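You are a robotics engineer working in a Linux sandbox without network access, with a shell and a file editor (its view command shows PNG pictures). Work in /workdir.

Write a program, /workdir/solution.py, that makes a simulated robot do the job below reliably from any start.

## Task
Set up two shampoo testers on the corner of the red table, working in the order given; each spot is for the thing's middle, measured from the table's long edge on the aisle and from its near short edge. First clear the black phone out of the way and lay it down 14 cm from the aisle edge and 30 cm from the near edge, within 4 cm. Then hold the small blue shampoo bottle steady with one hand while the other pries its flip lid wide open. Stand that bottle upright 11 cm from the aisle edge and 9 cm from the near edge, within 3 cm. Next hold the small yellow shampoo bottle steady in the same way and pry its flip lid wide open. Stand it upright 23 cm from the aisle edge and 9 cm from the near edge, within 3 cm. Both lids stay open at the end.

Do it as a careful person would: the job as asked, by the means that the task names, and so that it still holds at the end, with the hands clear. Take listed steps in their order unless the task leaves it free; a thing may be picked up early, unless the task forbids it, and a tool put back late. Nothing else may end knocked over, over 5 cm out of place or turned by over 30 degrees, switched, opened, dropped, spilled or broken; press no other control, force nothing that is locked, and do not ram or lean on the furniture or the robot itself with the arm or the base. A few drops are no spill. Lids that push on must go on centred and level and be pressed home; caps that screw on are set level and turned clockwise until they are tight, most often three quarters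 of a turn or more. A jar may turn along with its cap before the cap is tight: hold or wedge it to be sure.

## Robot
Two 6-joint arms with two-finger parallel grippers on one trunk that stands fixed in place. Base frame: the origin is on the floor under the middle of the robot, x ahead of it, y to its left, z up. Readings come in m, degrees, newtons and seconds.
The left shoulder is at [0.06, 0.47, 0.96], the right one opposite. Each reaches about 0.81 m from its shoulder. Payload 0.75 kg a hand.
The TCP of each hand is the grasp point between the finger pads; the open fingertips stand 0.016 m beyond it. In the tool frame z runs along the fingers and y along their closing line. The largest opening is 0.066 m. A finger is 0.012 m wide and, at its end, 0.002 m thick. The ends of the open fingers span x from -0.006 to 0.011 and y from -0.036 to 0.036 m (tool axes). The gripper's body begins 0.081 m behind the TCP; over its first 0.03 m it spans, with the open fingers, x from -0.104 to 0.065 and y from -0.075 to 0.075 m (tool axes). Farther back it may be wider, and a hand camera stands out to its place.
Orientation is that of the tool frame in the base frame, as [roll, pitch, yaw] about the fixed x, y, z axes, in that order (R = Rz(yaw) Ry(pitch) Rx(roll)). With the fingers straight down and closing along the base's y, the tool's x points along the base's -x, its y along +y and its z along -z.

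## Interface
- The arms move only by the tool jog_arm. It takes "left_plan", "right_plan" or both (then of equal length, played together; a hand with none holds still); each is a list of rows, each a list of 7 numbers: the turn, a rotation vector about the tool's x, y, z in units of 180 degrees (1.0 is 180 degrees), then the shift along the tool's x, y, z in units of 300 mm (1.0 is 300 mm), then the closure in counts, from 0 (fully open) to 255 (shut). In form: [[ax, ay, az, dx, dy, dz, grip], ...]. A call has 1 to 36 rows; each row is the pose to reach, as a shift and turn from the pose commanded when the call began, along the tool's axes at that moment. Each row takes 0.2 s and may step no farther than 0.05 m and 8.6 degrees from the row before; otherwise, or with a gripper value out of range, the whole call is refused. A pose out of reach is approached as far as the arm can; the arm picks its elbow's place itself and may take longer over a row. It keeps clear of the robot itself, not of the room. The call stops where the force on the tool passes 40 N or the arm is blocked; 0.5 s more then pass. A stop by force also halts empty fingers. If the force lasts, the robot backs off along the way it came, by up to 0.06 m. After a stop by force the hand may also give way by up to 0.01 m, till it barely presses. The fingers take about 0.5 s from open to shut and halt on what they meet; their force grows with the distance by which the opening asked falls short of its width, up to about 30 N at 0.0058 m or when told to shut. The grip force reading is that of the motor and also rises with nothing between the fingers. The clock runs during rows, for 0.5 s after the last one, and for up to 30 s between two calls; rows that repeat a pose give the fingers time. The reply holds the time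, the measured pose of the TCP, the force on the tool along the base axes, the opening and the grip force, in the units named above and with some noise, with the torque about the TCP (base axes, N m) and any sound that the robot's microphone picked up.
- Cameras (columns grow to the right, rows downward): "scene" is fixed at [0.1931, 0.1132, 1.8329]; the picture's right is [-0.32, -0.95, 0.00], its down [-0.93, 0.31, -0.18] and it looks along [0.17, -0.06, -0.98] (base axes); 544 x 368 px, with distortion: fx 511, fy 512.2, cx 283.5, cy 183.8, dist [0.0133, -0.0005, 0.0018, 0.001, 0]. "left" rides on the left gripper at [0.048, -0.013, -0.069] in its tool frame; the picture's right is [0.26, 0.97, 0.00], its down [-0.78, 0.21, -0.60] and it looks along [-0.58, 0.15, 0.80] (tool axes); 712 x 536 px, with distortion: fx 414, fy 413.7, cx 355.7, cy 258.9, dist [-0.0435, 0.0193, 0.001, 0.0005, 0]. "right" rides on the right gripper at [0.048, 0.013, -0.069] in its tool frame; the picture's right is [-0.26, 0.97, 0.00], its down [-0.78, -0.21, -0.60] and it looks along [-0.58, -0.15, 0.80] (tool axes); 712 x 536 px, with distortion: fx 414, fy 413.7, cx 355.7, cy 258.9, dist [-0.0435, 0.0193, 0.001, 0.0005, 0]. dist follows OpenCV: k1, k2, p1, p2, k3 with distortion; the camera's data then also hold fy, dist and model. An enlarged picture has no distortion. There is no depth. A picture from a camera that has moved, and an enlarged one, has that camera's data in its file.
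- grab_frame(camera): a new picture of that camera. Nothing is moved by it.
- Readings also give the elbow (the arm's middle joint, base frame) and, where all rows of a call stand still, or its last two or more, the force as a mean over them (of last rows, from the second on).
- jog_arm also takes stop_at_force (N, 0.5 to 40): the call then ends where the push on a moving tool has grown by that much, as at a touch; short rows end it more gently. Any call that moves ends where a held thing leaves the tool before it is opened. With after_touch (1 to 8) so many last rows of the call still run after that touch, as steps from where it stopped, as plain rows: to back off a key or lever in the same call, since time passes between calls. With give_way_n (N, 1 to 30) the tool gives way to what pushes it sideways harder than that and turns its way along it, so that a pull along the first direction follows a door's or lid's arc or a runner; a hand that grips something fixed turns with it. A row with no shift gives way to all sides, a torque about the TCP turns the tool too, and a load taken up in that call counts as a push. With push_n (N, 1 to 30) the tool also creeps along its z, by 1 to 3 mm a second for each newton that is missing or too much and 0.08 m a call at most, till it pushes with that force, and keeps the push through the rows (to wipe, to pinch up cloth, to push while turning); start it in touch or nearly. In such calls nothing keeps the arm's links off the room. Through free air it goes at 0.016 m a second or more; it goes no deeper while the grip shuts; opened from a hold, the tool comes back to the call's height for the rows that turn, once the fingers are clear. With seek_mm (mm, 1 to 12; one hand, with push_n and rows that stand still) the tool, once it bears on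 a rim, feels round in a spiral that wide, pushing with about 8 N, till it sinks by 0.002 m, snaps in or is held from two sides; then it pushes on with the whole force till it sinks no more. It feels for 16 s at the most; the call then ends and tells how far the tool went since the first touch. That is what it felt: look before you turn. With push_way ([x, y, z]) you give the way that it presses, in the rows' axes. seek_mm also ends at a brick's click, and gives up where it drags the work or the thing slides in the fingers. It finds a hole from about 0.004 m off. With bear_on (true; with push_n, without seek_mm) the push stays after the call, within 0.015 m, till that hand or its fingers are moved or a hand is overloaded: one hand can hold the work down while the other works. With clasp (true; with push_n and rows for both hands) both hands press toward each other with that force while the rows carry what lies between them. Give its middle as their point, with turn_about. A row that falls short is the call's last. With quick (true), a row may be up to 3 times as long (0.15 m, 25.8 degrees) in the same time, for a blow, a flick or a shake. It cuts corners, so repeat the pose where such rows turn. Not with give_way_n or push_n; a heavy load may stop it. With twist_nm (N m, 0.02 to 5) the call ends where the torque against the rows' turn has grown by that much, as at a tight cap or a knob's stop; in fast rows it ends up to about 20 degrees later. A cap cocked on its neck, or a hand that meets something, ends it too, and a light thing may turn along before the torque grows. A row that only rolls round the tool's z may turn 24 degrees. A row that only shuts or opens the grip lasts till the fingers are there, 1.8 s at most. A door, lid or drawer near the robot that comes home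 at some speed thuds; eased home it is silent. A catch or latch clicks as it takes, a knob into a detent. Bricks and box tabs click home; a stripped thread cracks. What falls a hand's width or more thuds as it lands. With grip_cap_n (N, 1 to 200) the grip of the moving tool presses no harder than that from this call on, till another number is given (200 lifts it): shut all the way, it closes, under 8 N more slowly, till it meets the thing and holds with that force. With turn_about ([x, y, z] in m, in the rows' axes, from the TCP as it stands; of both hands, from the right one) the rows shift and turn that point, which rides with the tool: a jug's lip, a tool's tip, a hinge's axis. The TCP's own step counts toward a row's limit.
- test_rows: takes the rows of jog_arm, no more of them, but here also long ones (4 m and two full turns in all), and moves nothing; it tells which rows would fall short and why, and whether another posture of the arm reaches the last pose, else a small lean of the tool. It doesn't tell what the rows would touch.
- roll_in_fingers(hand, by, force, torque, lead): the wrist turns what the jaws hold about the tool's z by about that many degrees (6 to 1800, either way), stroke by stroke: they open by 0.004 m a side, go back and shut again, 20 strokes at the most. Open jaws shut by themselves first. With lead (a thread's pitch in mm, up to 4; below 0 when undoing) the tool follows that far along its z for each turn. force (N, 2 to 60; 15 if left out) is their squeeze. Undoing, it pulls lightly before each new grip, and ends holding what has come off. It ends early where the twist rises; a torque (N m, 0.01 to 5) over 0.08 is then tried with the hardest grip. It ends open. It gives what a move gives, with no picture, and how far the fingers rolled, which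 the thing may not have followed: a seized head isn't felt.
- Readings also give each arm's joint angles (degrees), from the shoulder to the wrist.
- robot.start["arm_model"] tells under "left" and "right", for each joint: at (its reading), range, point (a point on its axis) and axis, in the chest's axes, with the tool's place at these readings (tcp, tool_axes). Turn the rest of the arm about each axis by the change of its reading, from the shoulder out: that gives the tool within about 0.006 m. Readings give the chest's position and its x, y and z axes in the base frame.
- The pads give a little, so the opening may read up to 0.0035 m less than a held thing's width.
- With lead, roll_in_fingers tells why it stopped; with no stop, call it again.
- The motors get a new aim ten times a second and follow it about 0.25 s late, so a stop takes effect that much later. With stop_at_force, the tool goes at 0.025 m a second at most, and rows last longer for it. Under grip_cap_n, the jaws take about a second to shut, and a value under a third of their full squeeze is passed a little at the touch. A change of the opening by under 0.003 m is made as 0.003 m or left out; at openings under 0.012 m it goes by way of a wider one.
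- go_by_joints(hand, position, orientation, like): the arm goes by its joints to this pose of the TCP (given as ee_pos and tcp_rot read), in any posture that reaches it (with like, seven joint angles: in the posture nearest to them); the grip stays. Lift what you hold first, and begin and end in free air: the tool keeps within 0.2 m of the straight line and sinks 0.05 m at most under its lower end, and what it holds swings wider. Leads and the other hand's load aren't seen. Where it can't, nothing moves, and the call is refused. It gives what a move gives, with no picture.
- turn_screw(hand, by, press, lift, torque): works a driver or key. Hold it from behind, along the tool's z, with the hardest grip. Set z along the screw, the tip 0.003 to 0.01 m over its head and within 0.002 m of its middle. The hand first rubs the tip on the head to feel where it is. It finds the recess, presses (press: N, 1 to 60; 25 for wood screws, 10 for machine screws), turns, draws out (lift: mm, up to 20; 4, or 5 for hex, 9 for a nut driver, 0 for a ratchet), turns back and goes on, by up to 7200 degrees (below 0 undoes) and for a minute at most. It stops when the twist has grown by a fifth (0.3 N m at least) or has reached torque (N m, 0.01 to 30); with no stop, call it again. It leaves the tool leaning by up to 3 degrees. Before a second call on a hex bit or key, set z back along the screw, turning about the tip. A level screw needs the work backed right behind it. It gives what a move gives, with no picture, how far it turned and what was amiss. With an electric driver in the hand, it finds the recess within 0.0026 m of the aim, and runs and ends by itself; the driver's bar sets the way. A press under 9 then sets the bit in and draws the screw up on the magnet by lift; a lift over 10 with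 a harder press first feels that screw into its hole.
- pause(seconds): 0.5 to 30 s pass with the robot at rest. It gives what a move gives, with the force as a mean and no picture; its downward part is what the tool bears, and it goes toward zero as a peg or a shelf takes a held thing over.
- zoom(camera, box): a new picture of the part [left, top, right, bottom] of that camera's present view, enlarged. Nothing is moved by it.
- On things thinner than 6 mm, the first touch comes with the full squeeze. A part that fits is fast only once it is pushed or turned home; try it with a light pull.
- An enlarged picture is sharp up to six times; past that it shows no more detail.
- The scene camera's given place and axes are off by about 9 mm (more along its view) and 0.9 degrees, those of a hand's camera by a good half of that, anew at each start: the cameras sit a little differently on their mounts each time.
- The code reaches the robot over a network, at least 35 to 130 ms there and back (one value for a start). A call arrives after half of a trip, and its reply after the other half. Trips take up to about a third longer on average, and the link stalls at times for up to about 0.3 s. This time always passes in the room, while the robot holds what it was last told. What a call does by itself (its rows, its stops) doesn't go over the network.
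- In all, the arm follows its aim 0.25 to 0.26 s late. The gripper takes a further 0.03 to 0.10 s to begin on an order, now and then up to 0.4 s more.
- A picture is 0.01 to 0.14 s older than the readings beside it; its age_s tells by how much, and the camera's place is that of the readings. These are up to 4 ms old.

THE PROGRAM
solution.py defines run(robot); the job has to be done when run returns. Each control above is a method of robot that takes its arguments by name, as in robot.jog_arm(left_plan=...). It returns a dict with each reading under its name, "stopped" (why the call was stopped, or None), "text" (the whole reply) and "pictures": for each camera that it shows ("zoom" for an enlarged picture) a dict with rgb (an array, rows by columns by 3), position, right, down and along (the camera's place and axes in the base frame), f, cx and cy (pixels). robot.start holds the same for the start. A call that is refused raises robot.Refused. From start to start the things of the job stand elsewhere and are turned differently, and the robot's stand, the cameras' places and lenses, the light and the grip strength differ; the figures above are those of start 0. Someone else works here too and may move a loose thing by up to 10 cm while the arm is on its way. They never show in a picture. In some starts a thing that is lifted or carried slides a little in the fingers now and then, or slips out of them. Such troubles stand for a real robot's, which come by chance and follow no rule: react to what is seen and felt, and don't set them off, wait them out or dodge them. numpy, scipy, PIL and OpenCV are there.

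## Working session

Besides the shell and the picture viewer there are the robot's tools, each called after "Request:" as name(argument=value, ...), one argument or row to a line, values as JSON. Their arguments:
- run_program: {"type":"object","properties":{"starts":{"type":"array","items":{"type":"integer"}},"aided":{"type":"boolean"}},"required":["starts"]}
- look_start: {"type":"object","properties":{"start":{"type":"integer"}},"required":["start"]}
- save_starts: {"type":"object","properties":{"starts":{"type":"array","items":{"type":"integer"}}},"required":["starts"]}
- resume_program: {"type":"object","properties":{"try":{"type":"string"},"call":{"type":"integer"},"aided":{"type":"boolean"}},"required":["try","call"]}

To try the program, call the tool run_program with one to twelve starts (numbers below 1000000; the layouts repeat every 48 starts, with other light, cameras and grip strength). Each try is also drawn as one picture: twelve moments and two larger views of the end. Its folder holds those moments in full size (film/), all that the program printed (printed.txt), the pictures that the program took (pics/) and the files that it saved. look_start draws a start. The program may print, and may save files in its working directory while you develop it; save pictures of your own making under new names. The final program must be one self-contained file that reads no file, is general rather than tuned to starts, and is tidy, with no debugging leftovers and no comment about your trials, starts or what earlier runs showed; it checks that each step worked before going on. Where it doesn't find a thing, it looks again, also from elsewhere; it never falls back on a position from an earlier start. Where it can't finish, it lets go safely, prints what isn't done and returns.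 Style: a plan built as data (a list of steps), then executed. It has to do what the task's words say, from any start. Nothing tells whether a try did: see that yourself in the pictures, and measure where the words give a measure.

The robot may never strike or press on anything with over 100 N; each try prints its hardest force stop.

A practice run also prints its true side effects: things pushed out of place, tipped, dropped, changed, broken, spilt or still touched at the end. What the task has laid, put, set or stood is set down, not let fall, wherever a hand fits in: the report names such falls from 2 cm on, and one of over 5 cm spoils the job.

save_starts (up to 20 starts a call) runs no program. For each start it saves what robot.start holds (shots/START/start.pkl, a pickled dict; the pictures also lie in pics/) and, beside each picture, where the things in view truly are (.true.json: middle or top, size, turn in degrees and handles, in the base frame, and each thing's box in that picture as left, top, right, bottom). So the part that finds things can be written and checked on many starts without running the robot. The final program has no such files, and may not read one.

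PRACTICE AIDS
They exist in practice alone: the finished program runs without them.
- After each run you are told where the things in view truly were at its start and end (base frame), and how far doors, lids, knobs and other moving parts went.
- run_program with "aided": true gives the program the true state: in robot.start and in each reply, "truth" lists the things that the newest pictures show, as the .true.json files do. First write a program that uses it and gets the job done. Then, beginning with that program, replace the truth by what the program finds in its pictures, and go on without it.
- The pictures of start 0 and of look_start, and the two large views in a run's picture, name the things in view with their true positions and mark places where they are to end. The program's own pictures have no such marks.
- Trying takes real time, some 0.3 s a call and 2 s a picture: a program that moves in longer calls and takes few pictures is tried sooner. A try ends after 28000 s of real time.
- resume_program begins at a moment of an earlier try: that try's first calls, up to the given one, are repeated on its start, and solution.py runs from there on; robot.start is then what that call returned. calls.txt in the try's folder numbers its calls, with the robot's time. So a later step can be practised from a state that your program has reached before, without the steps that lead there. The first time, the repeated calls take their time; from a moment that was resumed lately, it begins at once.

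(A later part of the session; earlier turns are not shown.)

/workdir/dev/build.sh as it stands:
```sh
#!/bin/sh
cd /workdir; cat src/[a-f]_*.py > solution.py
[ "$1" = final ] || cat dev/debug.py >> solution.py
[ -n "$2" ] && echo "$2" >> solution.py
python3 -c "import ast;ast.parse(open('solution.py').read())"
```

Request:
run_program(
  starts=[100,101,102,103,104,105,106,107,108,109,110,111],
  aided=false,
)

```text
start 100: the program ran to its end; ended at 246 s after 154 calls; force stops 0; side effects: none; picture: runs/022_start100/film.png
truly, at the start (base frame, m): black phone middle [0.413, -0.047, 0.754], turned 98.0 degrees; red table front corner top [0.53, 0.01, 0.75], turned -90.0 degrees; shampoo bottle middle [0.285, 0.096, 0.84], turned -90.0 degrees; blue shampoo flip lid middle [0.285, 0.096, 0.935], turned to -0.0 degrees (shut 0.0, open 150.0); shampoo bottle middle [0.437, 0.128, 0.835], turned -117.0 degrees; yellow shampoo flip lid middle [0.437, 0.128, 0.925], turned to -0.0 degrees (shut 0.0, open 150.0); snack pouch middle [0.42, 0.302, 0.783], turned -90.0 degrees; black phone volume key middle [0.387, -0.089, 0.754], slid to -0.0 (shut 0.0, open 0.001); black phone side key middle [0.382, -0.013, 0.754], slid to -0.0 (shut 0.0, open 0.001); small snack pouch middle [0.471, 0.299, 0.76], turned -90.0 degrees; snack pouch middle [0.386, 0.472, 0.786], turned -89.0 degrees; small snack pouch middle [0.471, 0.469, 0.765], turned -90.0 degrees
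truly, at the end (base frame, m): black phone middle [0.539, -0.015, 0.754], turned 99.0 degrees; red table front corner top [0.53, 0.01, 0.75], turned -90.0 degrees; shampoo bottle middle [0.331, -0.051, 0.84], turned -79.0 degrees; blue shampoo flip lid middle [0.362, -0.045, 0.934], turned to 150.0 degrees (shut 0.0, open 150.0); shampoo bottle middle [0.331, 0.069, 0.835], turned -79.0 degrees; yellow shampoo flip lid middle [0.362, 0.075, 0.924], turned to 150.0 degrees (shut 0.0, open 150.0); snack pouch middle [0.386, 0.472, 0.786], turned -89.0 degrees; snack pouch middle [0.362, 0.65, 0.766], turned -88.0 degrees; small snack pouch middle [0.471, 0.469, 0.765], turned -90.0 degrees; snack pouch middle [0.42, 0.302, 0.783], turned -90.0 degrees; small snack pouch middle [0.471, 0.299, 0.76], turned -90.0 degrees
truly, parts that move: blue shampoo flip lid turns from 0 (shut) to 150 (open) degrees: -0 at the start, -0 to 150 on the way, 150 at the end; yellow shampoo flip lid turns from 0 (shut) to 150 (open) degrees: -0 at the start, -0 to 150 on the way, 150 at the end; black phone volume key slides from 0 (shut) to 1 (open) mm: -0 at the start, -0 to -0 on the way, -0 at the end; black phone side key slides from 0 (shut) to 1 (open) mm: -0 at the start, -0 to -0 on the way, -0 at the end; controller small key slides from 0 (shut) to 2 (open) mm: -0 at the start, -0 to -0 on the way, -0 at the end; controller key slides from 0 (shut) to 2 (open) mm: -0 at the start, -0 to -0 on the way, -0 at the end; controller thumb stick turns from -20 (shut) to 20 (open) degrees: 0 at the start, 0 to 0 on the way, 0 at the end
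All steps are done.

start 101: the program ran to its end; ended at 272 s after 158 calls; force stops 0; side effects: none; picture: runs/022_start101/film.png
truly, at the start (base frame, m): black phone middle [0.353, 0.016, 0.754], turned -95.0 degrees; red table front corner top [0.53, 0.01, 0.75], turned -90.0 degrees; shampoo bottle middle [0.285, 0.119, 0.84], turned -90.0 degrees; blue shampoo flip lid middle [0.285, 0.119, 0.935], turned to -0.0 degrees (shut 0.0, open 150.0); shampoo bottle middle [0.418, 0.122, 0.835], turned 60.0 degrees; yellow shampoo flip lid middle [0.418, 0.122, 0.925], turned to -0.0 degrees (shut 0.0, open 150.0); black phone side key middle [0.375, -0.024, 0.754], slid to -0.0 (shut 0.0, open 0.001); black phone volume key middle [0.389, 0.051, 0.754], slid to -0.0 (shut 0.0, open 0.001); snack pouch middle [0.42, 0.302, 0.783], turned -90.0 degrees; small snack pouch middle [0.471, 0.299, 0.76], turned -90.0 degrees; snack pouch middle [0.386, 0.472, 0.786], turned -89.0 degrees; small snack pouch middle [0.471, 0.469, 0.765], turned -90.0 degrees
truly, at the end (base frame, m): black phone middle [0.538, -0.01, 0.754], turned -95.0 degrees; red table front corner top [0.53, 0.01, 0.75], turned -90.0 degrees; shampoo bottle middle [0.33, -0.051, 0.84], turned -69.0 degrees; blue shampoo flip lid middle [0.359, -0.04, 0.934], turned to 150.0 degrees (shut 0.0, open 150.0); shampoo bottle middle [0.332, 0.069, 0.835], turned -81.0 degrees; yellow shampoo flip lid middle [0.362, 0.074, 0.924], turned to 150.0 degrees (shut 0.0, open 150.0); snack pouch middle [0.386, 0.472, 0.786], turned -89.0 degrees; snack pouch middle [0.362, 0.65, 0.766], turned -88.0 degrees; small snack pouch middle [0.471, 0.469, 0.765], turned -90.0 degrees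; snack pouch middle [0.42, 0.302, 0.783], turned -90.0 degrees; small snack pouch middle [0.471, 0.299, 0.76], turned -90.0 degrees
truly, parts that move: blue shampoo flip lid turns from 0 (shut) to 150 (open) degrees: -0 at the start, -0 to 150 on the way, 150 at the end; yellow shampoo flip lid turns from 0 (shut) to 150 (open) degrees: -0 at the start, -0 to 150 on the way, 150 at the end; black phone side key slides from 0 (shut) to 1 (open) mm: -0 at the start, -0 to -0 on the way, -0 at the end; black phone volume key slides from 0 (shut) to 1 (open) mm: -0 at the start, -0 to -0 on the way, -0 at the end; controller small key slides from 0 (shut) to 2 (open) mm: -0 at the start, -0 to -0 on the way, -0 at the end; controller key slides from 0 (shut) to 2 (open) mm: -0 at the start, -0 to -0 on the way, -0 at the end; controller thumb stick turns from -20 (shut) to 20 (open) degrees: 0 at the start, 0 to 0 on the way, 0 at the end
All steps are done.

start 102: the program ran to its end; ended at 273 s after 172 calls; force stops 0; side effects: none; picture: runs/022_start102/film.png
truly, at the start (base frame, m): black phone middle [0.451, 0.016, 0.754], turned -35.0 degrees; red table front corner top [0.58, 0.06, 0.75], turned -90.0 degrees; shampoo bottle middle [0.34, 0.119, 0.84], turned -90.0 degrees; blue shampoo flip lid middle [0.34, 0.119, 0.935], turned to -0.0 degrees (shut 0.0, open 150.0); shampoo bottle middle [0.524, 0.179, 0.835], turned -138.0 degrees; yellow shampoo flip lid middle [0.524, 0.179, 0.925], turned to -0.0 degrees (shut 0.0, open 150.0); black phone volume key middle [0.438, 0.064, 0.754], slid to -0.0 (shut 0.0, open 0.001); snack pouch middle [0.47, 0.352, 0.783], turned -90.0 degrees
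truly, at the end (base frame, m): black phone middle [0.589, 0.035, 0.754], turned -37.0 degrees; red table front corner top [0.58, 0.06, 0.75], turned -90.0 degrees; shampoo bottle middle [0.381, -0.001, 0.84], turned -70.0 degrees; blue shampoo flip lid middle [0.41, 0.01, 0.934], turned to 150.0 degrees (shut 0.0, open 150.0); shampoo bottle middle [0.379, 0.119, 0.835], turned -60.0 degrees; yellow shampoo flip lid middle [0.406, 0.134, 0.924], turned to 150.0 degrees (shut 0.0, open 150.0); snack pouch middle [0.436, 0.522, 0.786], turned -89.0 degrees; snack pouch middle [0.412, 0.7, 0.766], turned -88.0 degrees; small snack pouch middle [0.521, 0.519, 0.765], turned -90.0 degrees; snack pouch middle [0.47, 0.352, 0.783], turned -90.0 degrees; small snack pouch middle [0.521, 0.349, 0.76], turned -90.0 degrees
truly, parts that move: blue shampoo flip lid turns from 0 (shut) to 150 (open) degrees: -0 at the start, -0 to 150 on the way, 150 at the end; yellow shampoo flip lid turns from 0 (shut) to 150 (open) degrees: -0 at the start, -0 to 150 on the way, 150 at the end; black phone volume key slides from 0 (shut) to 1 (open) mm: -0 at the start, -0 to -0 on the way, -0 at the end; black phone side key slides from 0 (shut) to 1 (open) mm: -0 at the start, -0 to -0 on the way, -0 at the end; controller small key slides from 0 (shut) to 2 (open) mm: -0 at the start, -0 to -0 on the way, -0 at the end; controller key slides from 0 (shut) to 2 (open) mm: -0 at the start, -0 to -0 on the way, -0 at the end; controller thumb stick turns from -20 (shut) to 20 (open) degrees: 0 at the start, 0 to 0 on the way, 0 at the end
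While trying to lay the phone at its spot: the phone has been moved.
All steps are done.

start 103: the program ran to its end; ended at 285 s after 179 calls; force stops 0; side effects: none; picture: runs/022_start103/film.png
truly, at the start (base frame, m): black phone middle [0.442, -0.046, 0.754], turned -162.0 degrees; red table front corner top [0.58, 0.01, 0.75], turned -90.0 degrees; shampoo bottle middle [0.337, 0.07, 0.84], turned -90.0 degrees; blue shampoo flip lid middle [0.337, 0.07, 0.935], turned to -0.0 degrees (shut 0.0, open 150.0); shampoo bottle middle [0.524, 0.105, 0.835], turned 163.0 degrees; yellow shampoo flip lid middle [0.524, 0.105, 0.925], turned to -0.0 degrees (shut 0.0, open 150.0); black phone side key middle [0.414, -0.083, 0.754], slid to -0.0 (shut 0.0, open 0.001); black phone volume key middle [0.488, -0.064, 0.754], slid to -0.0 (shut 0.0, open 0.001); snack pouch middle [0.47, 0.302, 0.783], turned -90.0 degrees
truly, at the end (base frame, m): black phone middle [0.587, -0.012, 0.754], turned -160.0 degrees; red table front corner top [0.58, 0.01, 0.75], turned -90.0 degrees; shampoo bottle middle [0.381, -0.051, 0.84], turned -69.0 degrees; blue shampoo flip lid middle [0.41, -0.04, 0.934], turned to 150.0 degrees (shut 0.0, open 150.0); shampoo bottle middle [0.381, 0.07, 0.835], turned -59.0 degrees; yellow shampoo flip lid middle [0.407, 0.086, 0.924], turned to 150.0 degrees (shut 0.0, open 150.0); snack pouch middle [0.436, 0.472, 0.786], turned -89.0 degrees; snack pouch middle [0.412, 0.65, 0.766], turned -88.0 degrees; snack pouch middle [0.555, 0.675, 0.827], turned -90.0 degrees; small snack pouch middle [0.521, 0.469, 0.765], turned -90.0 degrees; snack pouch middle [0.47, 0.302, 0.783], turned -90.0 degrees
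truly, parts that move: blue shampoo flip lid turns from 0 (shut) to 150 (open) degrees: -0 at the start, -0 to 150 on the way, 150 at the end; yellow shampoo flip lid turns from 0 (shut) to 150 (open) degrees: -0 at the start, -0 to 150 on the way, 150 at the end; black phone side key slides from 0 (shut) to 1 (open) mm: -0 at the start, -0 to -0 on the way, -0 at the end; black phone volume key slides from 0 (shut) to 1 (open) mm: -0 at the start, -0 to -0 on the way, -0 at the end; controller small key slides from 0 (shut) to 2 (open) mm: -0 at the start, -0 to -0 on the way, -0 at the end; controller key slides from 0 (shut) to 2 (open) mm: -0 at the start, -0 to -0 on the way, -0 at the end; controller thumb stick turns from -20 (shut) to 20 (open) degrees: 0 at the start, 0 to 0 on the way, 0 at the end
All steps are done.

start 104: the program ran to its end; ended at 253 s after 155 calls; force stops 0; side effects: none; picture: runs/022_start104/film.png
truly, at the start (base frame, m): black phone middle [0.372, -0.015, 0.754], turned 153.0 degrees; red table front corner top [0.53, 0.01, 0.75], turned -90.0 degrees; shampoo bottle middle [0.379, 0.123, 0.84], turned -90.0 degrees; blue shampoo flip lid middle [0.379, 0.123, 0.935], turned to -0.0 degrees (shut 0.0, open 150.0); shampoo bottle middle [0.489, 0.12, 0.835], turned -43.0 degrees; yellow shampoo flip lid middle [0.489, 0.12, 0.925], turned to -0.0 degrees (shut 0.0, open 150.0); black phone side key middle [0.326, -0.021, 0.754], slid to -0.0 (shut 0.0, open 0.001); black phone volume key middle [0.392, -0.061, 0.754], slid to -0.0 (shut 0.0, open 0.001); snack pouch middle [0.42, 0.302, 0.783], turned -90.0 degrees; small snack pouch middle [0.471, 0.299, 0.76], turned -90.0 degrees; snack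 pouch middle [0.386, 0.472, 0.786], turned -89.0 degrees; small snack pouch middle [0.471, 0.469, 0.765], turned -90.0 degrees
truly, at the end (base frame, m): black phone middle [0.539, -0.013, 0.754], turned 154.0 degrees; red table front corner top [0.53, 0.01, 0.75], turned -90.0 degrees; shampoo bottle middle [0.331, -0.05, 0.84], turned -68.0 degrees; blue shampoo flip lid middle [0.36, -0.039, 0.934], turned to 150.0 degrees (shut 0.0, open 150.0); shampoo bottle middle [0.33, 0.071, 0.835], turned -81.0 degrees; yellow shampoo flip lid middle [0.361, 0.076, 0.924], turned to 150.0 degrees (shut 0.0, open 150.0); snack pouch middle [0.386, 0.472, 0.786], turned -89.0 degrees; snack pouch middle [0.362, 0.65, 0.766], turned -88.0 degrees; snack pouch middle [0.505, 0.675, 0.827], turned -90.0 degrees; small snack pouch middle [0.471, 0.469, 0.765], turned -90.0 degrees; snack pouch middle [0.42, 0.302, 0.783], turned -90.0 degrees; small snack pouch middle [0.471, 0.299, 0.76], turned -90.0 degrees
truly, parts that move: blue shampoo flip lid turns from 0 (shut) to 150 (open) degrees: -0 at the start, -0 to 150 on the way, 150 at the end; yellow shampoo flip lid turns from 0 (shut) to 150 (open) degrees: -0 at the start, -0 to 150 on the way, 150 at the end; black phone side key slides from 0 (shut) to 1 (open) mm: -0 at the start, -0 to -0 on the way, -0 at the end; black phone volume key slides from 0 (shut) to 1 (open) mm: -0 at the start, -0 to -0 on the way, -0 at the end; controller small key slides from 0 (shut) to 2 (open) mm: -0 at the start, -0 to -0 on the way, -0 at the end; controller key slides from 0 (shut) to 2 (open) mm: -0 at the start, -0 to -0 on the way, -0 at the end; controller thumb stick turns from -20 (shut) to 20 (open) degrees: 0 at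 the start, 0 to 0 on the way, 0 at the end
All steps are done.

start 105: the program ran to its end; ended at 250 s after 154 calls; force stops 0; side effects: none; picture: runs/022_start105/film.png
truly, at the start (base frame, m): black phone middle [0.456, -0.006, 0.754], turned 81.0 degrees; red table front corner top [0.53, 0.01, 0.75], turned -90.0 degrees; shampoo bottle middle [0.415, 0.089, 0.84], turned -90.0 degrees; blue shampoo flip lid middle [0.415, 0.089, 0.935], turned to -0.0 degrees (shut 0.0, open 150.0); shampoo bottle middle [0.588, 0.098, 0.835], turned 178.0 degrees; yellow shampoo flip lid middle [0.588, 0.098, 0.925], turned to -0.0 degrees (shut 0.0, open 150.0); snack pouch middle [0.42, 0.302, 0.783], turned -90.0 degrees; black phone volume key middle [0.419, -0.039, 0.754], slid to -0.0 (shut 0.0, open 0.001); black phone side key middle [0.436, 0.036, 0.754], slid to -0.0 (shut 0.0, open 0.001); small snack pouch middle [0.471, 0.299, 0.76], turned -90.0 degrees; snack pouch middle [0.386, 0.472, 0.786], turned -89.0 degrees
truly, at the end (base frame, m): black phone middle [0.537, -0.013, 0.754], turned 81.0 degrees; red table front corner top [0.53, 0.01, 0.75], turned -90.0 degrees; shampoo bottle middle [0.33, -0.051, 0.84], turned -70.0 degrees; blue shampoo flip lid middle [0.359, -0.04, 0.934], turned to 150.0 degrees (shut 0.0, open 150.0); shampoo bottle middle [0.332, 0.07, 0.835], turned -80.0 degrees; yellow shampoo flip lid middle [0.362, 0.075, 0.924], turned to 150.0 degrees (shut 0.0, open 150.0); snack pouch middle [0.386, 0.472, 0.786], turned -89.0 degrees; snack pouch middle [0.362, 0.65, 0.766], turned -88.0 degrees; small snack pouch middle [0.471, 0.469, 0.765], turned -90.0 degrees; snack pouch middle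 [0.42, 0.302, 0.783], turned -90.0 degrees; small snack pouch middle [0.471, 0.299, 0.76], turned -90.0 degrees
truly, parts that move: blue shampoo flip lid turns from 0 (shut) to 150 (open) degrees: -0 at the start, -0 to 150 on the way, 150 at the end; yellow shampoo flip lid turns from 0 (shut) to 150 (open) degrees: -0 at the start, -0 to 150 on the way, 150 at the end; black phone volume key slides from 0 (shut) to 1 (open) mm: -0 at the start, -0 to -0 on the way, -0 at the end; black phone side key slides from 0 (shut) to 1 (open) mm: -0 at the start, -0 to -0 on the way, -0 at the end; controller small key slides from 0 (shut) to 2 (open) mm: -0 at the start, -0 to -0 on the way, -0 at the end; controller key slides from 0 (shut) to 2 (open) mm: -0 at the start, -0 to -0 on the way, -0 at the end; controller thumb stick turns from -20 (shut) to 20 (open) degrees: 0 at the start, 0 to 0 on the way, 0 at the end
All steps are done.

start 106: the program ran to its end; ended at 223 s after 133 calls; force stops 0; side effects: none; picture: runs/022_start106/film.png
truly, at the start (base frame, m): black phone middle [0.386, -0.032, 0.754], turned -132.0 degrees; red table front corner top [0.53, 0.01, 0.75], turned -90.0 degrees; shampoo bottle middle [0.365, 0.117, 0.84], turned -90.0 degrees; blue shampoo flip lid middle [0.365, 0.117, 0.935], turned to -0.0 degrees (shut 0.0, open 150.0); shampoo bottle middle [0.55, 0.107, 0.835], turned -28.0 degrees; yellow shampoo flip lid middle [0.55, 0.107, 0.925], turned to -0.0 degrees (shut 0.0, open 150.0); black phone side key middle [0.38, -0.078, 0.754], slid to -0.0 (shut 0.0, open 0.001); snack pouch middle [0.42, 0.302, 0.783], turned -90.0 degrees; black phone volume key middle [0.435, -0.025, 0.754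], slid to -0.0 (shut 0.0, open 0.001); small snack pouch middle [0.471, 0.299, 0.76], turned -90.0 degrees; snack pouch middle [0.386, 0.472, 0.786], turned -89.0 degrees
truly, at the end (base frame, m): black phone middle [0.538, -0.011, 0.754], turned -131.0 degrees; red table front corner top [0.53, 0.01, 0.75], turned -90.0 degrees; shampoo bottle middle [0.333, -0.049, 0.84], turned -78.0 degrees; blue shampoo flip lid middle [0.363, -0.042, 0.934], turned to 150.0 degrees (shut 0.0, open 150.0); shampoo bottle middle [0.327, 0.068, 0.835], turned -80.0 degrees; yellow shampoo flip lid middle [0.358, 0.074, 0.924], turned to 150.0 degrees (shut 0.0, open 150.0); snack pouch middle [0.386, 0.472, 0.786], turned -89.0 degrees; snack pouch middle [0.362, 0.65, 0.766], turned -88.0 degrees; snack pouch middle [0.505, 0.675, 0.827], turned -90.0 degrees; small snack pouch middle [0.471, 0.469, 0.765], turned -90.0 degrees; snack pouch middle [0.42, 0.302, 0.783], turned -90.0 degrees; small snack pouch middle [0.471, 0.299, 0.76], turned -90.0 degrees
truly, parts that move: blue shampoo flip lid turns from 0 (shut) to 150 (open) degrees: -0 at the start, -0 to 150 on the way, 150 at the end; yellow shampoo flip lid turns from 0 (shut) to 150 (open) degrees: -0 at the start, -0 to 150 on the way, 150 at the end; black phone side key slides from 0 (shut) to 1 (open) mm: -0 at the start, -0 to -0 on the way, -0 at the end; black phone volume key slides from 0 (shut) to 1 (open) mm: -0 at the start, -0 to -0 on the way, -0 at the end; controller small key slides from 0 (shut) to 2 (open) mm: -0 at the start, -0 to -0 on the way, -0 at the end; controller key slides from 0 (shut) to 2 (open) mm: -0 at the start, -0 to -0 on the way, -0 at the end; controller thumb stick turns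 from -20 (shut) to 20 (open) degrees: 0 at the start, 0 to 0 on the way, 0 at the end
All steps are done.

start 107: the program ran to its end; ended at 255 s after 158 calls; force stops 0; side effects: none; picture: runs/022_start107/film.png
truly, at the start (base frame, m): black phone middle [0.442, 0.037, 0.754], turned 108.0 degrees; red table front corner top [0.53, 0.06, 0.75], turned -90.0 degrees; shampoo bottle middle [0.315, 0.136, 0.84], turned -90.0 degrees; blue shampoo flip lid middle [0.315, 0.136, 0.935], turned to -0.0 degrees (shut 0.0, open 150.0); shampoo bottle middle [0.448, 0.17, 0.835], turned 95.0 degrees; yellow shampoo flip lid middle [0.448, 0.17, 0.925], turned to -0.0 degrees (shut 0.0, open 150.0); black phone volume key middle [0.424, -0.009, 0.754], slid to -0.0 (shut 0.0, open 0.001); black phone side key middle [0.405, 0.065, 0.754], slid to -0.0 (shut 0.0, open 0.001); snack pouch middle [0.42, 0.352, 0.783], turned -90.0 degrees; small snack pouch middle [0.471, 0.349, 0.76], turned -90.0 degrees; snack pouch middle [0.386, 0.522, 0.786], turned -89.0 degrees
truly, at the end (base frame, m): black phone middle [0.538, 0.037, 0.754], turned 108.0 degrees; red table front corner top [0.53, 0.06, 0.75], turned -90.0 degrees; shampoo bottle middle [0.333, 0.0, 0.84], turned -70.0 degrees; blue shampoo flip lid middle [0.362, 0.01, 0.934], turned to 150.0 degrees (shut 0.0, open 150.0); shampoo bottle middle [0.33, 0.12, 0.835], turned -61.0 degrees; yellow shampoo flip lid middle [0.357, 0.135, 0.924], turned to 150.0 degrees (shut 0.0, open 150.0); snack pouch middle [0.386, 0.522, 0.786], turned -89.0 degrees; snack pouch middle [0.42, 0.352, 0.783], turned -90.0 degrees; small snack pouch middle [0.471, 0.349, 0.76], turned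 -90.0 degrees
truly, parts that move: blue shampoo flip lid turns from 0 (shut) to 150 (open) degrees: -0 at the start, -0 to 150 on the way, 150 at the end; yellow shampoo flip lid turns from 0 (shut) to 150 (open) degrees: -0 at the start, -0 to 150 on the way, 150 at the end; black phone volume key slides from 0 (shut) to 1 (open) mm: -0 at the start, -0 to -0 on the way, -0 at the end; black phone side key slides from 0 (shut) to 1 (open) mm: -0 at the start, -0 to -0 on the way, -0 at the end; controller small key slides from 0 (shut) to 2 (open) mm: -0 at the start, -0 to -0 on the way, -0 at the end; controller key slides from 0 (shut) to 2 (open) mm: -0 at the start, -0 to -0 on the way, -0 at the end; controller thumb stick turns from -20 (shut) to 20 (open) degrees: 0 at the start, 0 to 0 on the way, 0 at the end
All steps are done.

start 108: the program ran to its end; ended at 299 s after 184 calls; force stops 0; side effects: none; picture: runs/022_start108/film.png
truly, at the start (base frame, m): black phone middle [0.444, -0.09, 0.754], turned -131.0 degrees; red table front corner top [0.53, -0.04, 0.75], turned -90.0 degrees; shampoo bottle middle [0.397, 0.045, 0.84], turned -90.0 degrees; blue shampoo flip lid middle [0.397, 0.045, 0.935], turned to -0.0 degrees (shut 0.0, open 150.0); shampoo bottle middle [0.479, 0.08, 0.835], turned 19.0 degrees; yellow shampoo flip lid middle [0.479, 0.08, 0.925], turned to -0.0 degrees (shut 0.0, open 150.0); snack pouch middle [0.42, 0.252, 0.783], turned -90.0 degrees; black phone side key middle [0.438, -0.136, 0.754], slid to -0.0 (shut 0.0, open 0.001); small snack pouch middle [0.471, 0.249, 0.76], turned -90.0 degrees; black phone volume key middle [0.493, -0.083, 0.754], slid to -0.0 (shut 0.0, open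 0.001); snack pouch middle [0.386, 0.422, 0.786], turned -89.0 degrees; small snack pouch middle [0.471, 0.419, 0.765], turned -90.0 degrees
truly, at the end (base frame, m): black phone middle [0.539, -0.062, 0.754], turned -131.0 degrees; red table front corner top [0.53, -0.04, 0.75], turned -90.0 degrees; shampoo bottle middle [0.336, -0.096, 0.84], turned -76.0 degrees; blue shampoo flip lid middle [0.366, -0.088, 0.934], turned to 150.0 degrees (shut 0.0, open 150.0); shampoo bottle middle [0.334, 0.018, 0.835], turned -80.0 degrees; yellow shampoo flip lid middle [0.364, 0.023, 0.924], turned to 150.0 degrees (shut 0.0, open 150.0); snack pouch middle [0.362, 0.6, 0.766], turned -88.0 degrees; snack pouch middle [0.386, 0.422, 0.786], turned -89.0 degrees; snack pouch middle [0.505, 0.625, 0.827], turned -90.0 degrees; small snack pouch middle [0.471, 0.419, 0.765], turned -90.0 degrees; snack pouch middle [0.42, 0.252, 0.783], turned -90.0 degrees; snack pouch middle [0.581, 0.821, 0.851], turned -90.0 degrees
truly, parts that move: blue shampoo flip lid turns from 0 (shut) to 150 (open) degrees: -0 at the start, -0 to 150 on the way, 150 at the end; yellow shampoo flip lid turns from 0 (shut) to 150 (open) degrees: -0 at the start, -0 to 150 on the way, 150 at the end; black phone side key slides from 0 (shut) to 1 (open) mm: -0 at the start, -0 to -0 on the way, -0 at the end; black phone volume key slides from 0 (shut) to 1 (open) mm: -0 at the start, -0 to -0 on the way, -0 at the end; controller small key slides from 0 (shut) to 2 (open) mm: -0 at the start, -0 to -0 on the way, -0 at the end; controller key slides from 0 (shut) to 2 (open) mm: -0 at the start, -0 to -0 on the way, -0 at the end; controller thumb stick turns from -20 (shut) to 20 (open) degrees: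 0 at the start, 0 to 0 on the way, 0 at the end
All steps are done.

start 109: the program ran to its end; ended at 260 s after 158 calls; force stops 0; side effects: none; picture: runs/022_start109/film.png
truly, at the start (base frame, m): black phone middle [0.366, -0.1, 0.754], turned -138.0 degrees; red table front corner top [0.53, -0.04, 0.75], turned -90.0 degrees; shampoo bottle middle [0.339, 0.066, 0.84], turned -90.0 degrees; blue shampoo flip lid middle [0.339, 0.066, 0.935], turned to -0.0 degrees (shut 0.0, open 150.0); shampoo bottle middle [0.451, 0.058, 0.835], turned 150.0 degrees; yellow shampoo flip lid middle [0.451, 0.058, 0.925], turned to -0.0 degrees (shut 0.0, open 150.0); snack pouch middle [0.42, 0.252, 0.783], turned -90.0 degrees; black phone side key middle [0.355, -0.145, 0.754], slid to -0.0 (shut 0.0, open 0.001); small snack pouch middle [0.471, 0.249, 0.76], turned -90.0 degrees; black phone volume key middle [0.416, -0.098, 0.754], slid to -0.0 (shut 0.0, open 0.001); snack pouch middle [0.386, 0.422, 0.786], turned -89.0 degrees; small snack pouch middle [0.471, 0.419, 0.765], turned -90.0 degrees
truly, at the end (base frame, m): black phone middle [0.537, -0.061, 0.754], turned -138.0 degrees; red table front corner top [0.53, -0.04, 0.75], turned -90.0 degrees; shampoo bottle middle [0.329, -0.102, 0.84], turned -77.0 degrees; blue shampoo flip lid middle [0.359, -0.094, 0.934], turned to 150.0 degrees (shut 0.0, open 150.0); shampoo bottle middle [0.33, 0.02, 0.835], turned -81.0 degrees; yellow shampoo flip lid middle [0.36, 0.025, 0.924], turned to 150.0 degrees (shut 0.0, open 150.0); snack pouch middle [0.362, 0.6, 0.766], turned -88.0 degrees; snack pouch middle [0.386, 0.422, 0.786], turned -89.0 degrees; snack pouch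 middle [0.505, 0.625, 0.827], turned -90.0 degrees; small snack pouch middle [0.471, 0.419, 0.765], turned -90.0 degrees; snack pouch middle [0.42, 0.252, 0.783], turned -90.0 degrees
truly, parts that move: blue shampoo flip lid turns from 0 (shut) to 150 (open) degrees: -0 at the start, -0 to 150 on the way, 150 at the end; yellow shampoo flip lid turns from 0 (shut) to 150 (open) degrees: -0 at the start, -0 to 150 on the way, 150 at the end; black phone side key slides from 0 (shut) to 1 (open) mm: -0 at the start, -0 to -0 on the way, -0 at the end; black phone volume key slides from 0 (shut) to 1 (open) mm: -0 at the start, -0 to -0 on the way, -0 at the end; controller small key slides from 0 (shut) to 2 (open) mm: -0 at the start, -0 to -0 on the way, -0 at the end; controller key slides from 0 (shut) to 2 (open) mm: -0 at the start, -0 to -0 on the way, -0 at the end; controller thumb stick turns from -20 (shut) to 20 (open) degrees: 0 at the start, 0 to 0 on the way, 0 at the end
All steps are done.

start 110: the program ran to its end; ended at 290 s after 182 calls; force stops 0; side effects: none; picture: runs/022_start110/film.png
truly, at the start (base frame, m): black phone middle [0.524, 0.122, 0.754], turned -94.0 degrees; red table front corner top [0.58, 0.06, 0.75], turned -90.0 degrees; shampoo bottle middle [0.381, 0.179, 0.84], turned -90.0 degrees; blue shampoo flip lid middle [0.381, 0.179, 0.935], turned to -0.0 degrees (shut 0.0, open 150.0); shampoo bottle middle [0.52, 0.215, 0.835], turned -90.0 degrees; yellow shampoo flip lid middle [0.52, 0.215, 0.925], turned to -0.0 degrees (shut 0.0, open 150.0); snack pouch middle [0.47, 0.352, 0.783], turned -90.0 degrees; small snack pouch middle [0.521, 0.349, 0.76], turned -90.0 degrees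; snack pouch middle [0.436, 0.522, 0.786], turned -89.0 degrees; black phone volume key middle [0.558, 0.158, 0.754], slid to -0.0 (shut 0.0, open 0.001); black phone side key middle [0.548, 0.082, 0.754], slid to -0.0 (shut 0.0, open 0.001); small snack pouch middle [0.521, 0.519, 0.765], turned -90.0 degrees
truly, at the end (base frame, m): black phone middle [0.586, 0.042, 0.754], turned -91.0 degrees; red table front corner top [0.58, 0.06, 0.75], turned -90.0 degrees; shampoo bottle middle [0.385, 0.001, 0.84], turned -80.0 degrees; blue shampoo flip lid middle [0.415, 0.006, 0.934], turned to 150.0 degrees (shut 0.0, open 150.0); shampoo bottle middle [0.385, 0.119, 0.835], turned -60.0 degrees; yellow shampoo flip lid middle [0.412, 0.135, 0.924], turned to 150.0 degrees (shut 0.0, open 150.0); snack pouch middle [0.436, 0.522, 0.786], turned -89.0 degrees; snack pouch middle [0.412, 0.7, 0.766], turned -88.0 degrees; small snack pouch middle [0.521, 0.519, 0.765], turned -90.0 degrees; snack pouch middle [0.47, 0.352, 0.783], turned -90.0 degrees; snack pouch middle [0.555, 0.725, 0.827], turned -90.0 degrees; small snack pouch middle [0.521, 0.349, 0.76], turned -90.0 degrees
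truly, parts that move: blue shampoo flip lid turns from 0 (shut) to 150 (open) degrees: -0 at the start, -0 to 150 on the way, 150 at the end; yellow shampoo flip lid turns from 0 (shut) to 150 (open) degrees: -0 at the start, -0 to 150 on the way, 150 at the end; black phone volume key slides from 0 (shut) to 1 (open) mm: -0 at the start, -0 to -0 on the way, -0 at the end; black phone side key slides from 0 (shut) to 1 (open) mm: -0 at the start, -0 to -0 on the way, -0 at the end; controller small key slides from 0 (shut) to 2 (open) mm: -0 at the start, -0 to -0 on the way, -0 at the end; controller key slides from 0 (shut) to 2 (open) mm: -0 at the start, -0 to -0 on the way, -0 at the end; controller thumb stick turns from -20 (shut) to 20 (open) degrees: 0 at the start, 0 to 0 on the way, 0 at the end
All steps are done.

start 111: the program ran to its end; ended at 310 s after 186 calls; force stops 0; side effects: none; picture: runs/022_start111/film.png
truly, at the start (base frame, m): black phone middle [0.376, -0.101, 0.754], turned 176.0 degrees; red table front corner top [0.53, -0.04, 0.75], turned -90.0 degrees; shampoo bottle middle [0.346, 0.056, 0.84], turned -90.0 degrees; blue shampoo flip lid middle [0.346, 0.056, 0.935], turned to -0.0 degrees (shut 0.0, open 150.0); shampoo bottle middle [0.406, 0.032, 0.835], turned 86.0 degrees; yellow shampoo flip lid middle [0.406, 0.032, 0.925], turned to -0.0 degrees (shut 0.0, open 150.0); black phone side key middle [0.336, -0.124, 0.754], slid to -0.0 (shut 0.0, open 0.001); black phone volume key middle [0.412, -0.136, 0.754], slid to -0.0 (shut 0.0, open 0.001); snack pouch middle [0.42, 0.252, 0.783], turned -90.0 degrees; small snack pouch middle [0.471, 0.249, 0.76], turned -90.0 degrees; snack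 pouch middle [0.386, 0.422, 0.786], turned -89.0 degrees
truly, at the end (base frame, m): black phone middle [0.543, -0.061, 0.754], turned 170.0 degrees; red table front corner top [0.53, -0.04, 0.75], turned -90.0 degrees; shampoo bottle middle [0.318, -0.1, 0.84], turned -80.0 degrees; blue shampoo flip lid middle [0.349, -0.094, 0.934], turned to 150.0 degrees (shut 0.0, open 150.0); shampoo bottle middle [0.331, 0.019, 0.835], turned -81.0 degrees; yellow shampoo flip lid middle [0.362, 0.024, 0.924], turned to 150.0 degrees (shut 0.0, open 150.0); snack pouch middle [0.362, 0.6, 0.766], turned -88.0 degrees; snack pouch middle [0.386, 0.422, 0.786], turned -89.0 degrees; snack pouch middle [0.505, 0.625, 0.827], turned -90.0 degrees; small snack pouch middle [0.471, 0.419, 0.765], turned -90.0 degrees; snack pouch middle [0.42, 0.252, 0.783], turned -90.0 degrees
truly, parts that move: blue shampoo flip lid turns from 0 (shut) to 150 (open) degrees: -0 at the start, -0 to 150 on the way, 150 at the end; yellow shampoo flip lid turns from 0 (shut) to 150 (open) degrees: -0 at the start, -0 to 150 on the way, 150 at the end; black phone side key slides from 0 (shut) to 1 (open) mm: -0 at the start, -0 to -0 on the way, -0 at the end; black phone volume key slides from 0 (shut) to 1 (open) mm: -0 at the start, -0 to -0 on the way, -0 at the end; controller small key slides from 0 (shut) to 2 (open) mm: -0 at the start, -0 to -0 on the way, -0 at the end; controller key slides from 0 (shut) to 2 (open) mm: -0 at the start, -0 to -0 on the way, -0 at the end; controller thumb stick turns from -20 (shut) to 20 (open) degrees: 0 at the start, 0 to 0 on the way, 0 at the end
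All steps are done.
```

View /workdir/runs/022_start111/film.png

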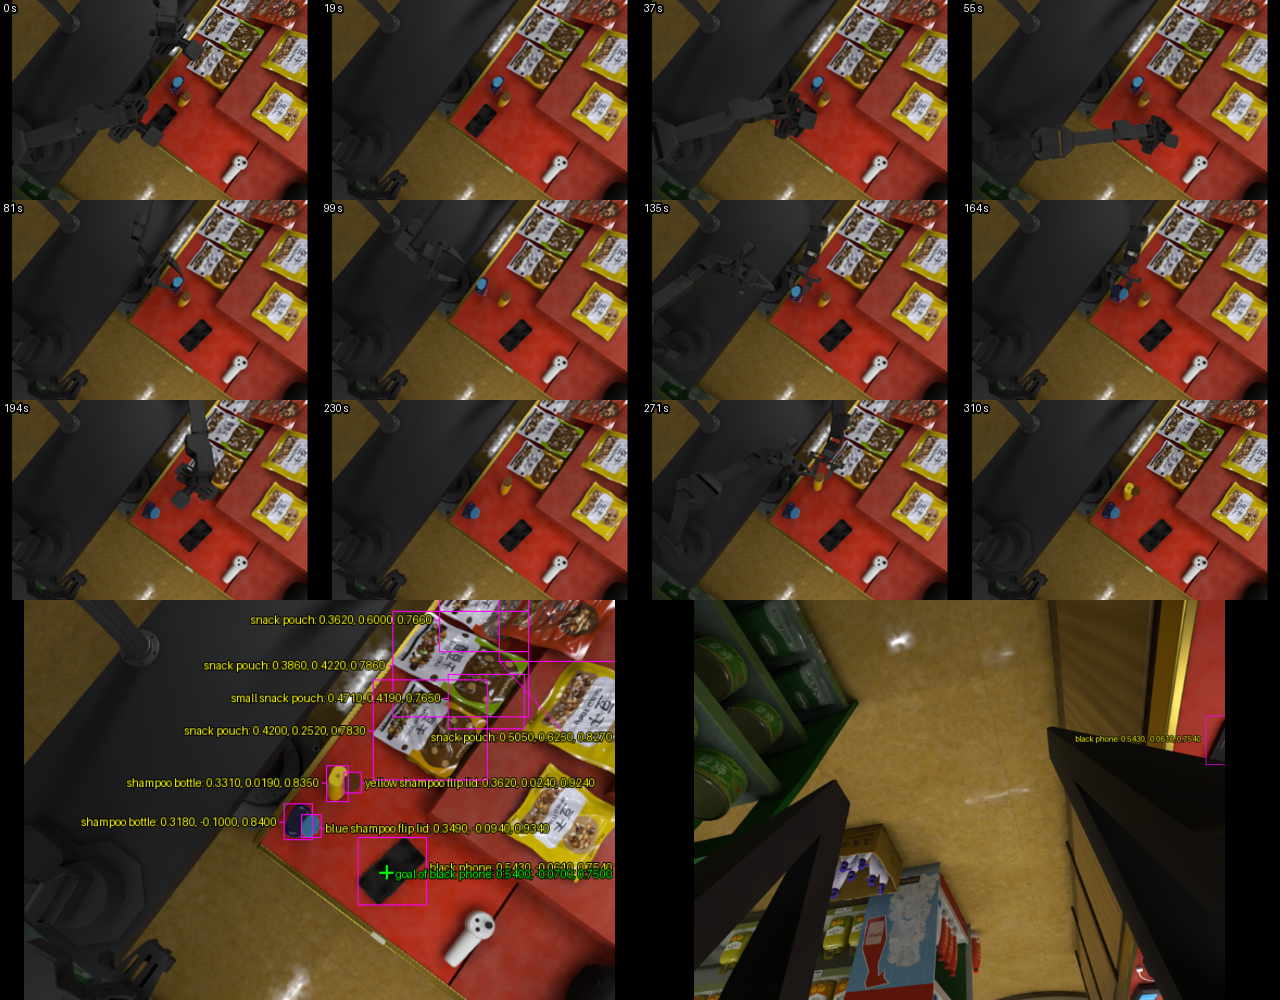

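```bash
cd /workdir; python3 dev/scan.py 022; ls runs/022_start111 | grep -v "^v[0-9]"; for d in runs/022_start*; do echo $d $(grep -c "pry " $d/log.txt) $(grep "  lid" $d/log.txt | awk '{print substr($3,1,1) $4}' | tr '\n' ' '); done
```

```text
100 
101 
102 31:!slide the phone has been moved
103 
104 
105 101:w0.048 | 103:w0.048
106 
107 
108 
109 
110 
111 59:w0.0479 | 61:w0.0479
calls.txt
film
film.png
lag.pkl
lid101_scene.jpg
lid114_scene.jpg
lid140_scene.jpg
lid172_scene.jpg
lid185_scene.jpg
lid186_scene.jpg
log.txt
pics
printed.txt
solution.py
start.pkl
runs/022_start100 2 b150.0 b150.0 b150.0 y150.0 b150.0 y150.0
runs/022_start101 2 b150.0 b150.0 b150.0 y150.0 b150.0 y150.0
runs/022_start102 2 b150.0 b150.0 b150.0 y150.0 b150.0 y150.0
runs/022_start103 2 b150.0 b150.0 b150.0 y150.0 b150.0 y150.0 b150.0 y150.0
runs/022_start104 2 b150.0 b150.0 b150.0 y150.0 b150.0 y150.0
runs/022_start105 2 b150.0 b150.0 b150.0 y150.0 b150.0 y150.0
runs/022_start106 2 b150.0 b150.0 y150.0 b150.0 y150.0
runs/022_start107 2 b150.0 b150.0 b150.0 y150.0 b150.0 y150.0
runs/022_start108 2 b150.0 b150.0 b150.0 y150.0 b150.0 y150.0
runs/022_start109 2 b150.0 b150.0 b150.0 y150.0 b150.0 y150.0
runs/022_start110 2 b150.0 b150.0 b150.0 y150.0 b150.0 y150.0
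runs/022_start111 2 b150.0 b150.0 b150.0 y150.0 b150.0 y150.0
```

```bash
cd /workdir; dev/build.sh final; cp solution.py dev/final_v1.py; grep -n "truth\|open(\|pickle\|print(" solution.py; grep -n "#" solution.py | grep -v "# --" | cut -c1-170
```

```text
1424:    def open(self, name, spot):
1502:            print(f"While trying to {step.words}: {trouble}.")
1507:        print(f"While clearing the hands: {trouble}.")
1508:    print("Not done: " + "; ".join(step.words for step in undone) + "." if undone else "All steps are done.")
29:MOST_TRIES = 16     # moves and fresh looks, for each step
115:# A bottle's x is its wide axis; the lid's tab and the label face -y and the hinge lies at +y.
116:# In millimetres: the heights of the label and of the collar, which is narrow enough to be
117:# gripped across the wide axis, and the sections as (height, half width, half thickness).
139:# Sections of a finger: (z, x from, x to, inner face, outer face), the faces counted from the pad.
141:# The rail, the bracket opposite the camera, the camera and the wrist, in the tool's axes.
150:# From the table's corner: the free part of the top, and the goods, the step and the controller.
244:        self.error = np.zeros(9)            # offsets of the joints, then of the shoulder
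245:        self.trim = np.zeros((2, 6))        # learnt lag of each joint, going down and going up
398:Part = namedtuple("Part", "owner kind points")      # an owner of None only hides what is behind it
535:# How far each value may be off before it is seen. The table and the things have
536:# (x, y, yaw, height, lean about x, lean about y, lid angle); a zero is never estimated.
552:CORNER_RANGE = ((0.12, 0.5), (-0.4, 0.15))      # where the table's corner is searched for
555:# Shares of a thing's outline that must lie on edges for it to count as seen, and as beyond doubt.
843:LEAST_GAP = 0.005       # nothing that moves comes closer to anything than this
844:EASY_GAP = 0.025        # a gap this wide costs nothing
845:EASY_BEND = 25          # with the elbow straighter than this, the joints' friction reads as a large force
846:ROUTE_COST = 0.4        # the least that a route adds to the cost of a move
847:TRAVEL_HEIGHT = 0.24    # over the table, for the lowest point of a hand
848:OFF_GOAL = 0.055        # a bottle is opened, or put by, at least this far from its spot
849:GRIP_DEPTH = 0.048      # of the pads under a bottle's lid
850:ASIDE = {"blue": (0.08, 0.20), "yellow": (0.22, 0.30)}      # spots where a bottle is least in the way
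852:# `hold` is the tool's pose in the thing's frame, `back` the way from there to where it waits.
1174:WIDE_OPEN = 130         # of the lid's 150 degrees
1175:LIFT = 0.014            # the soft arm raises a bottle by about two thirds of this
1176:PRESS = 0.010           # aimed below the phone's face, for about 7 N
1178:# Azimuth, pitch and roll from which the right hand's camera looks at the table; mirrored for the left.
1187:        self.ways_out = {}          # for each lowered hand: its first way back, in the tool's axes
1188:        self.held = None            # the bottle in a hand, as (name, grip)
1189:        self.fetched = set()        # bottles that were brought nearer with another grip
1190:        self.pried = set()          # bottles whose lids have been touched
```

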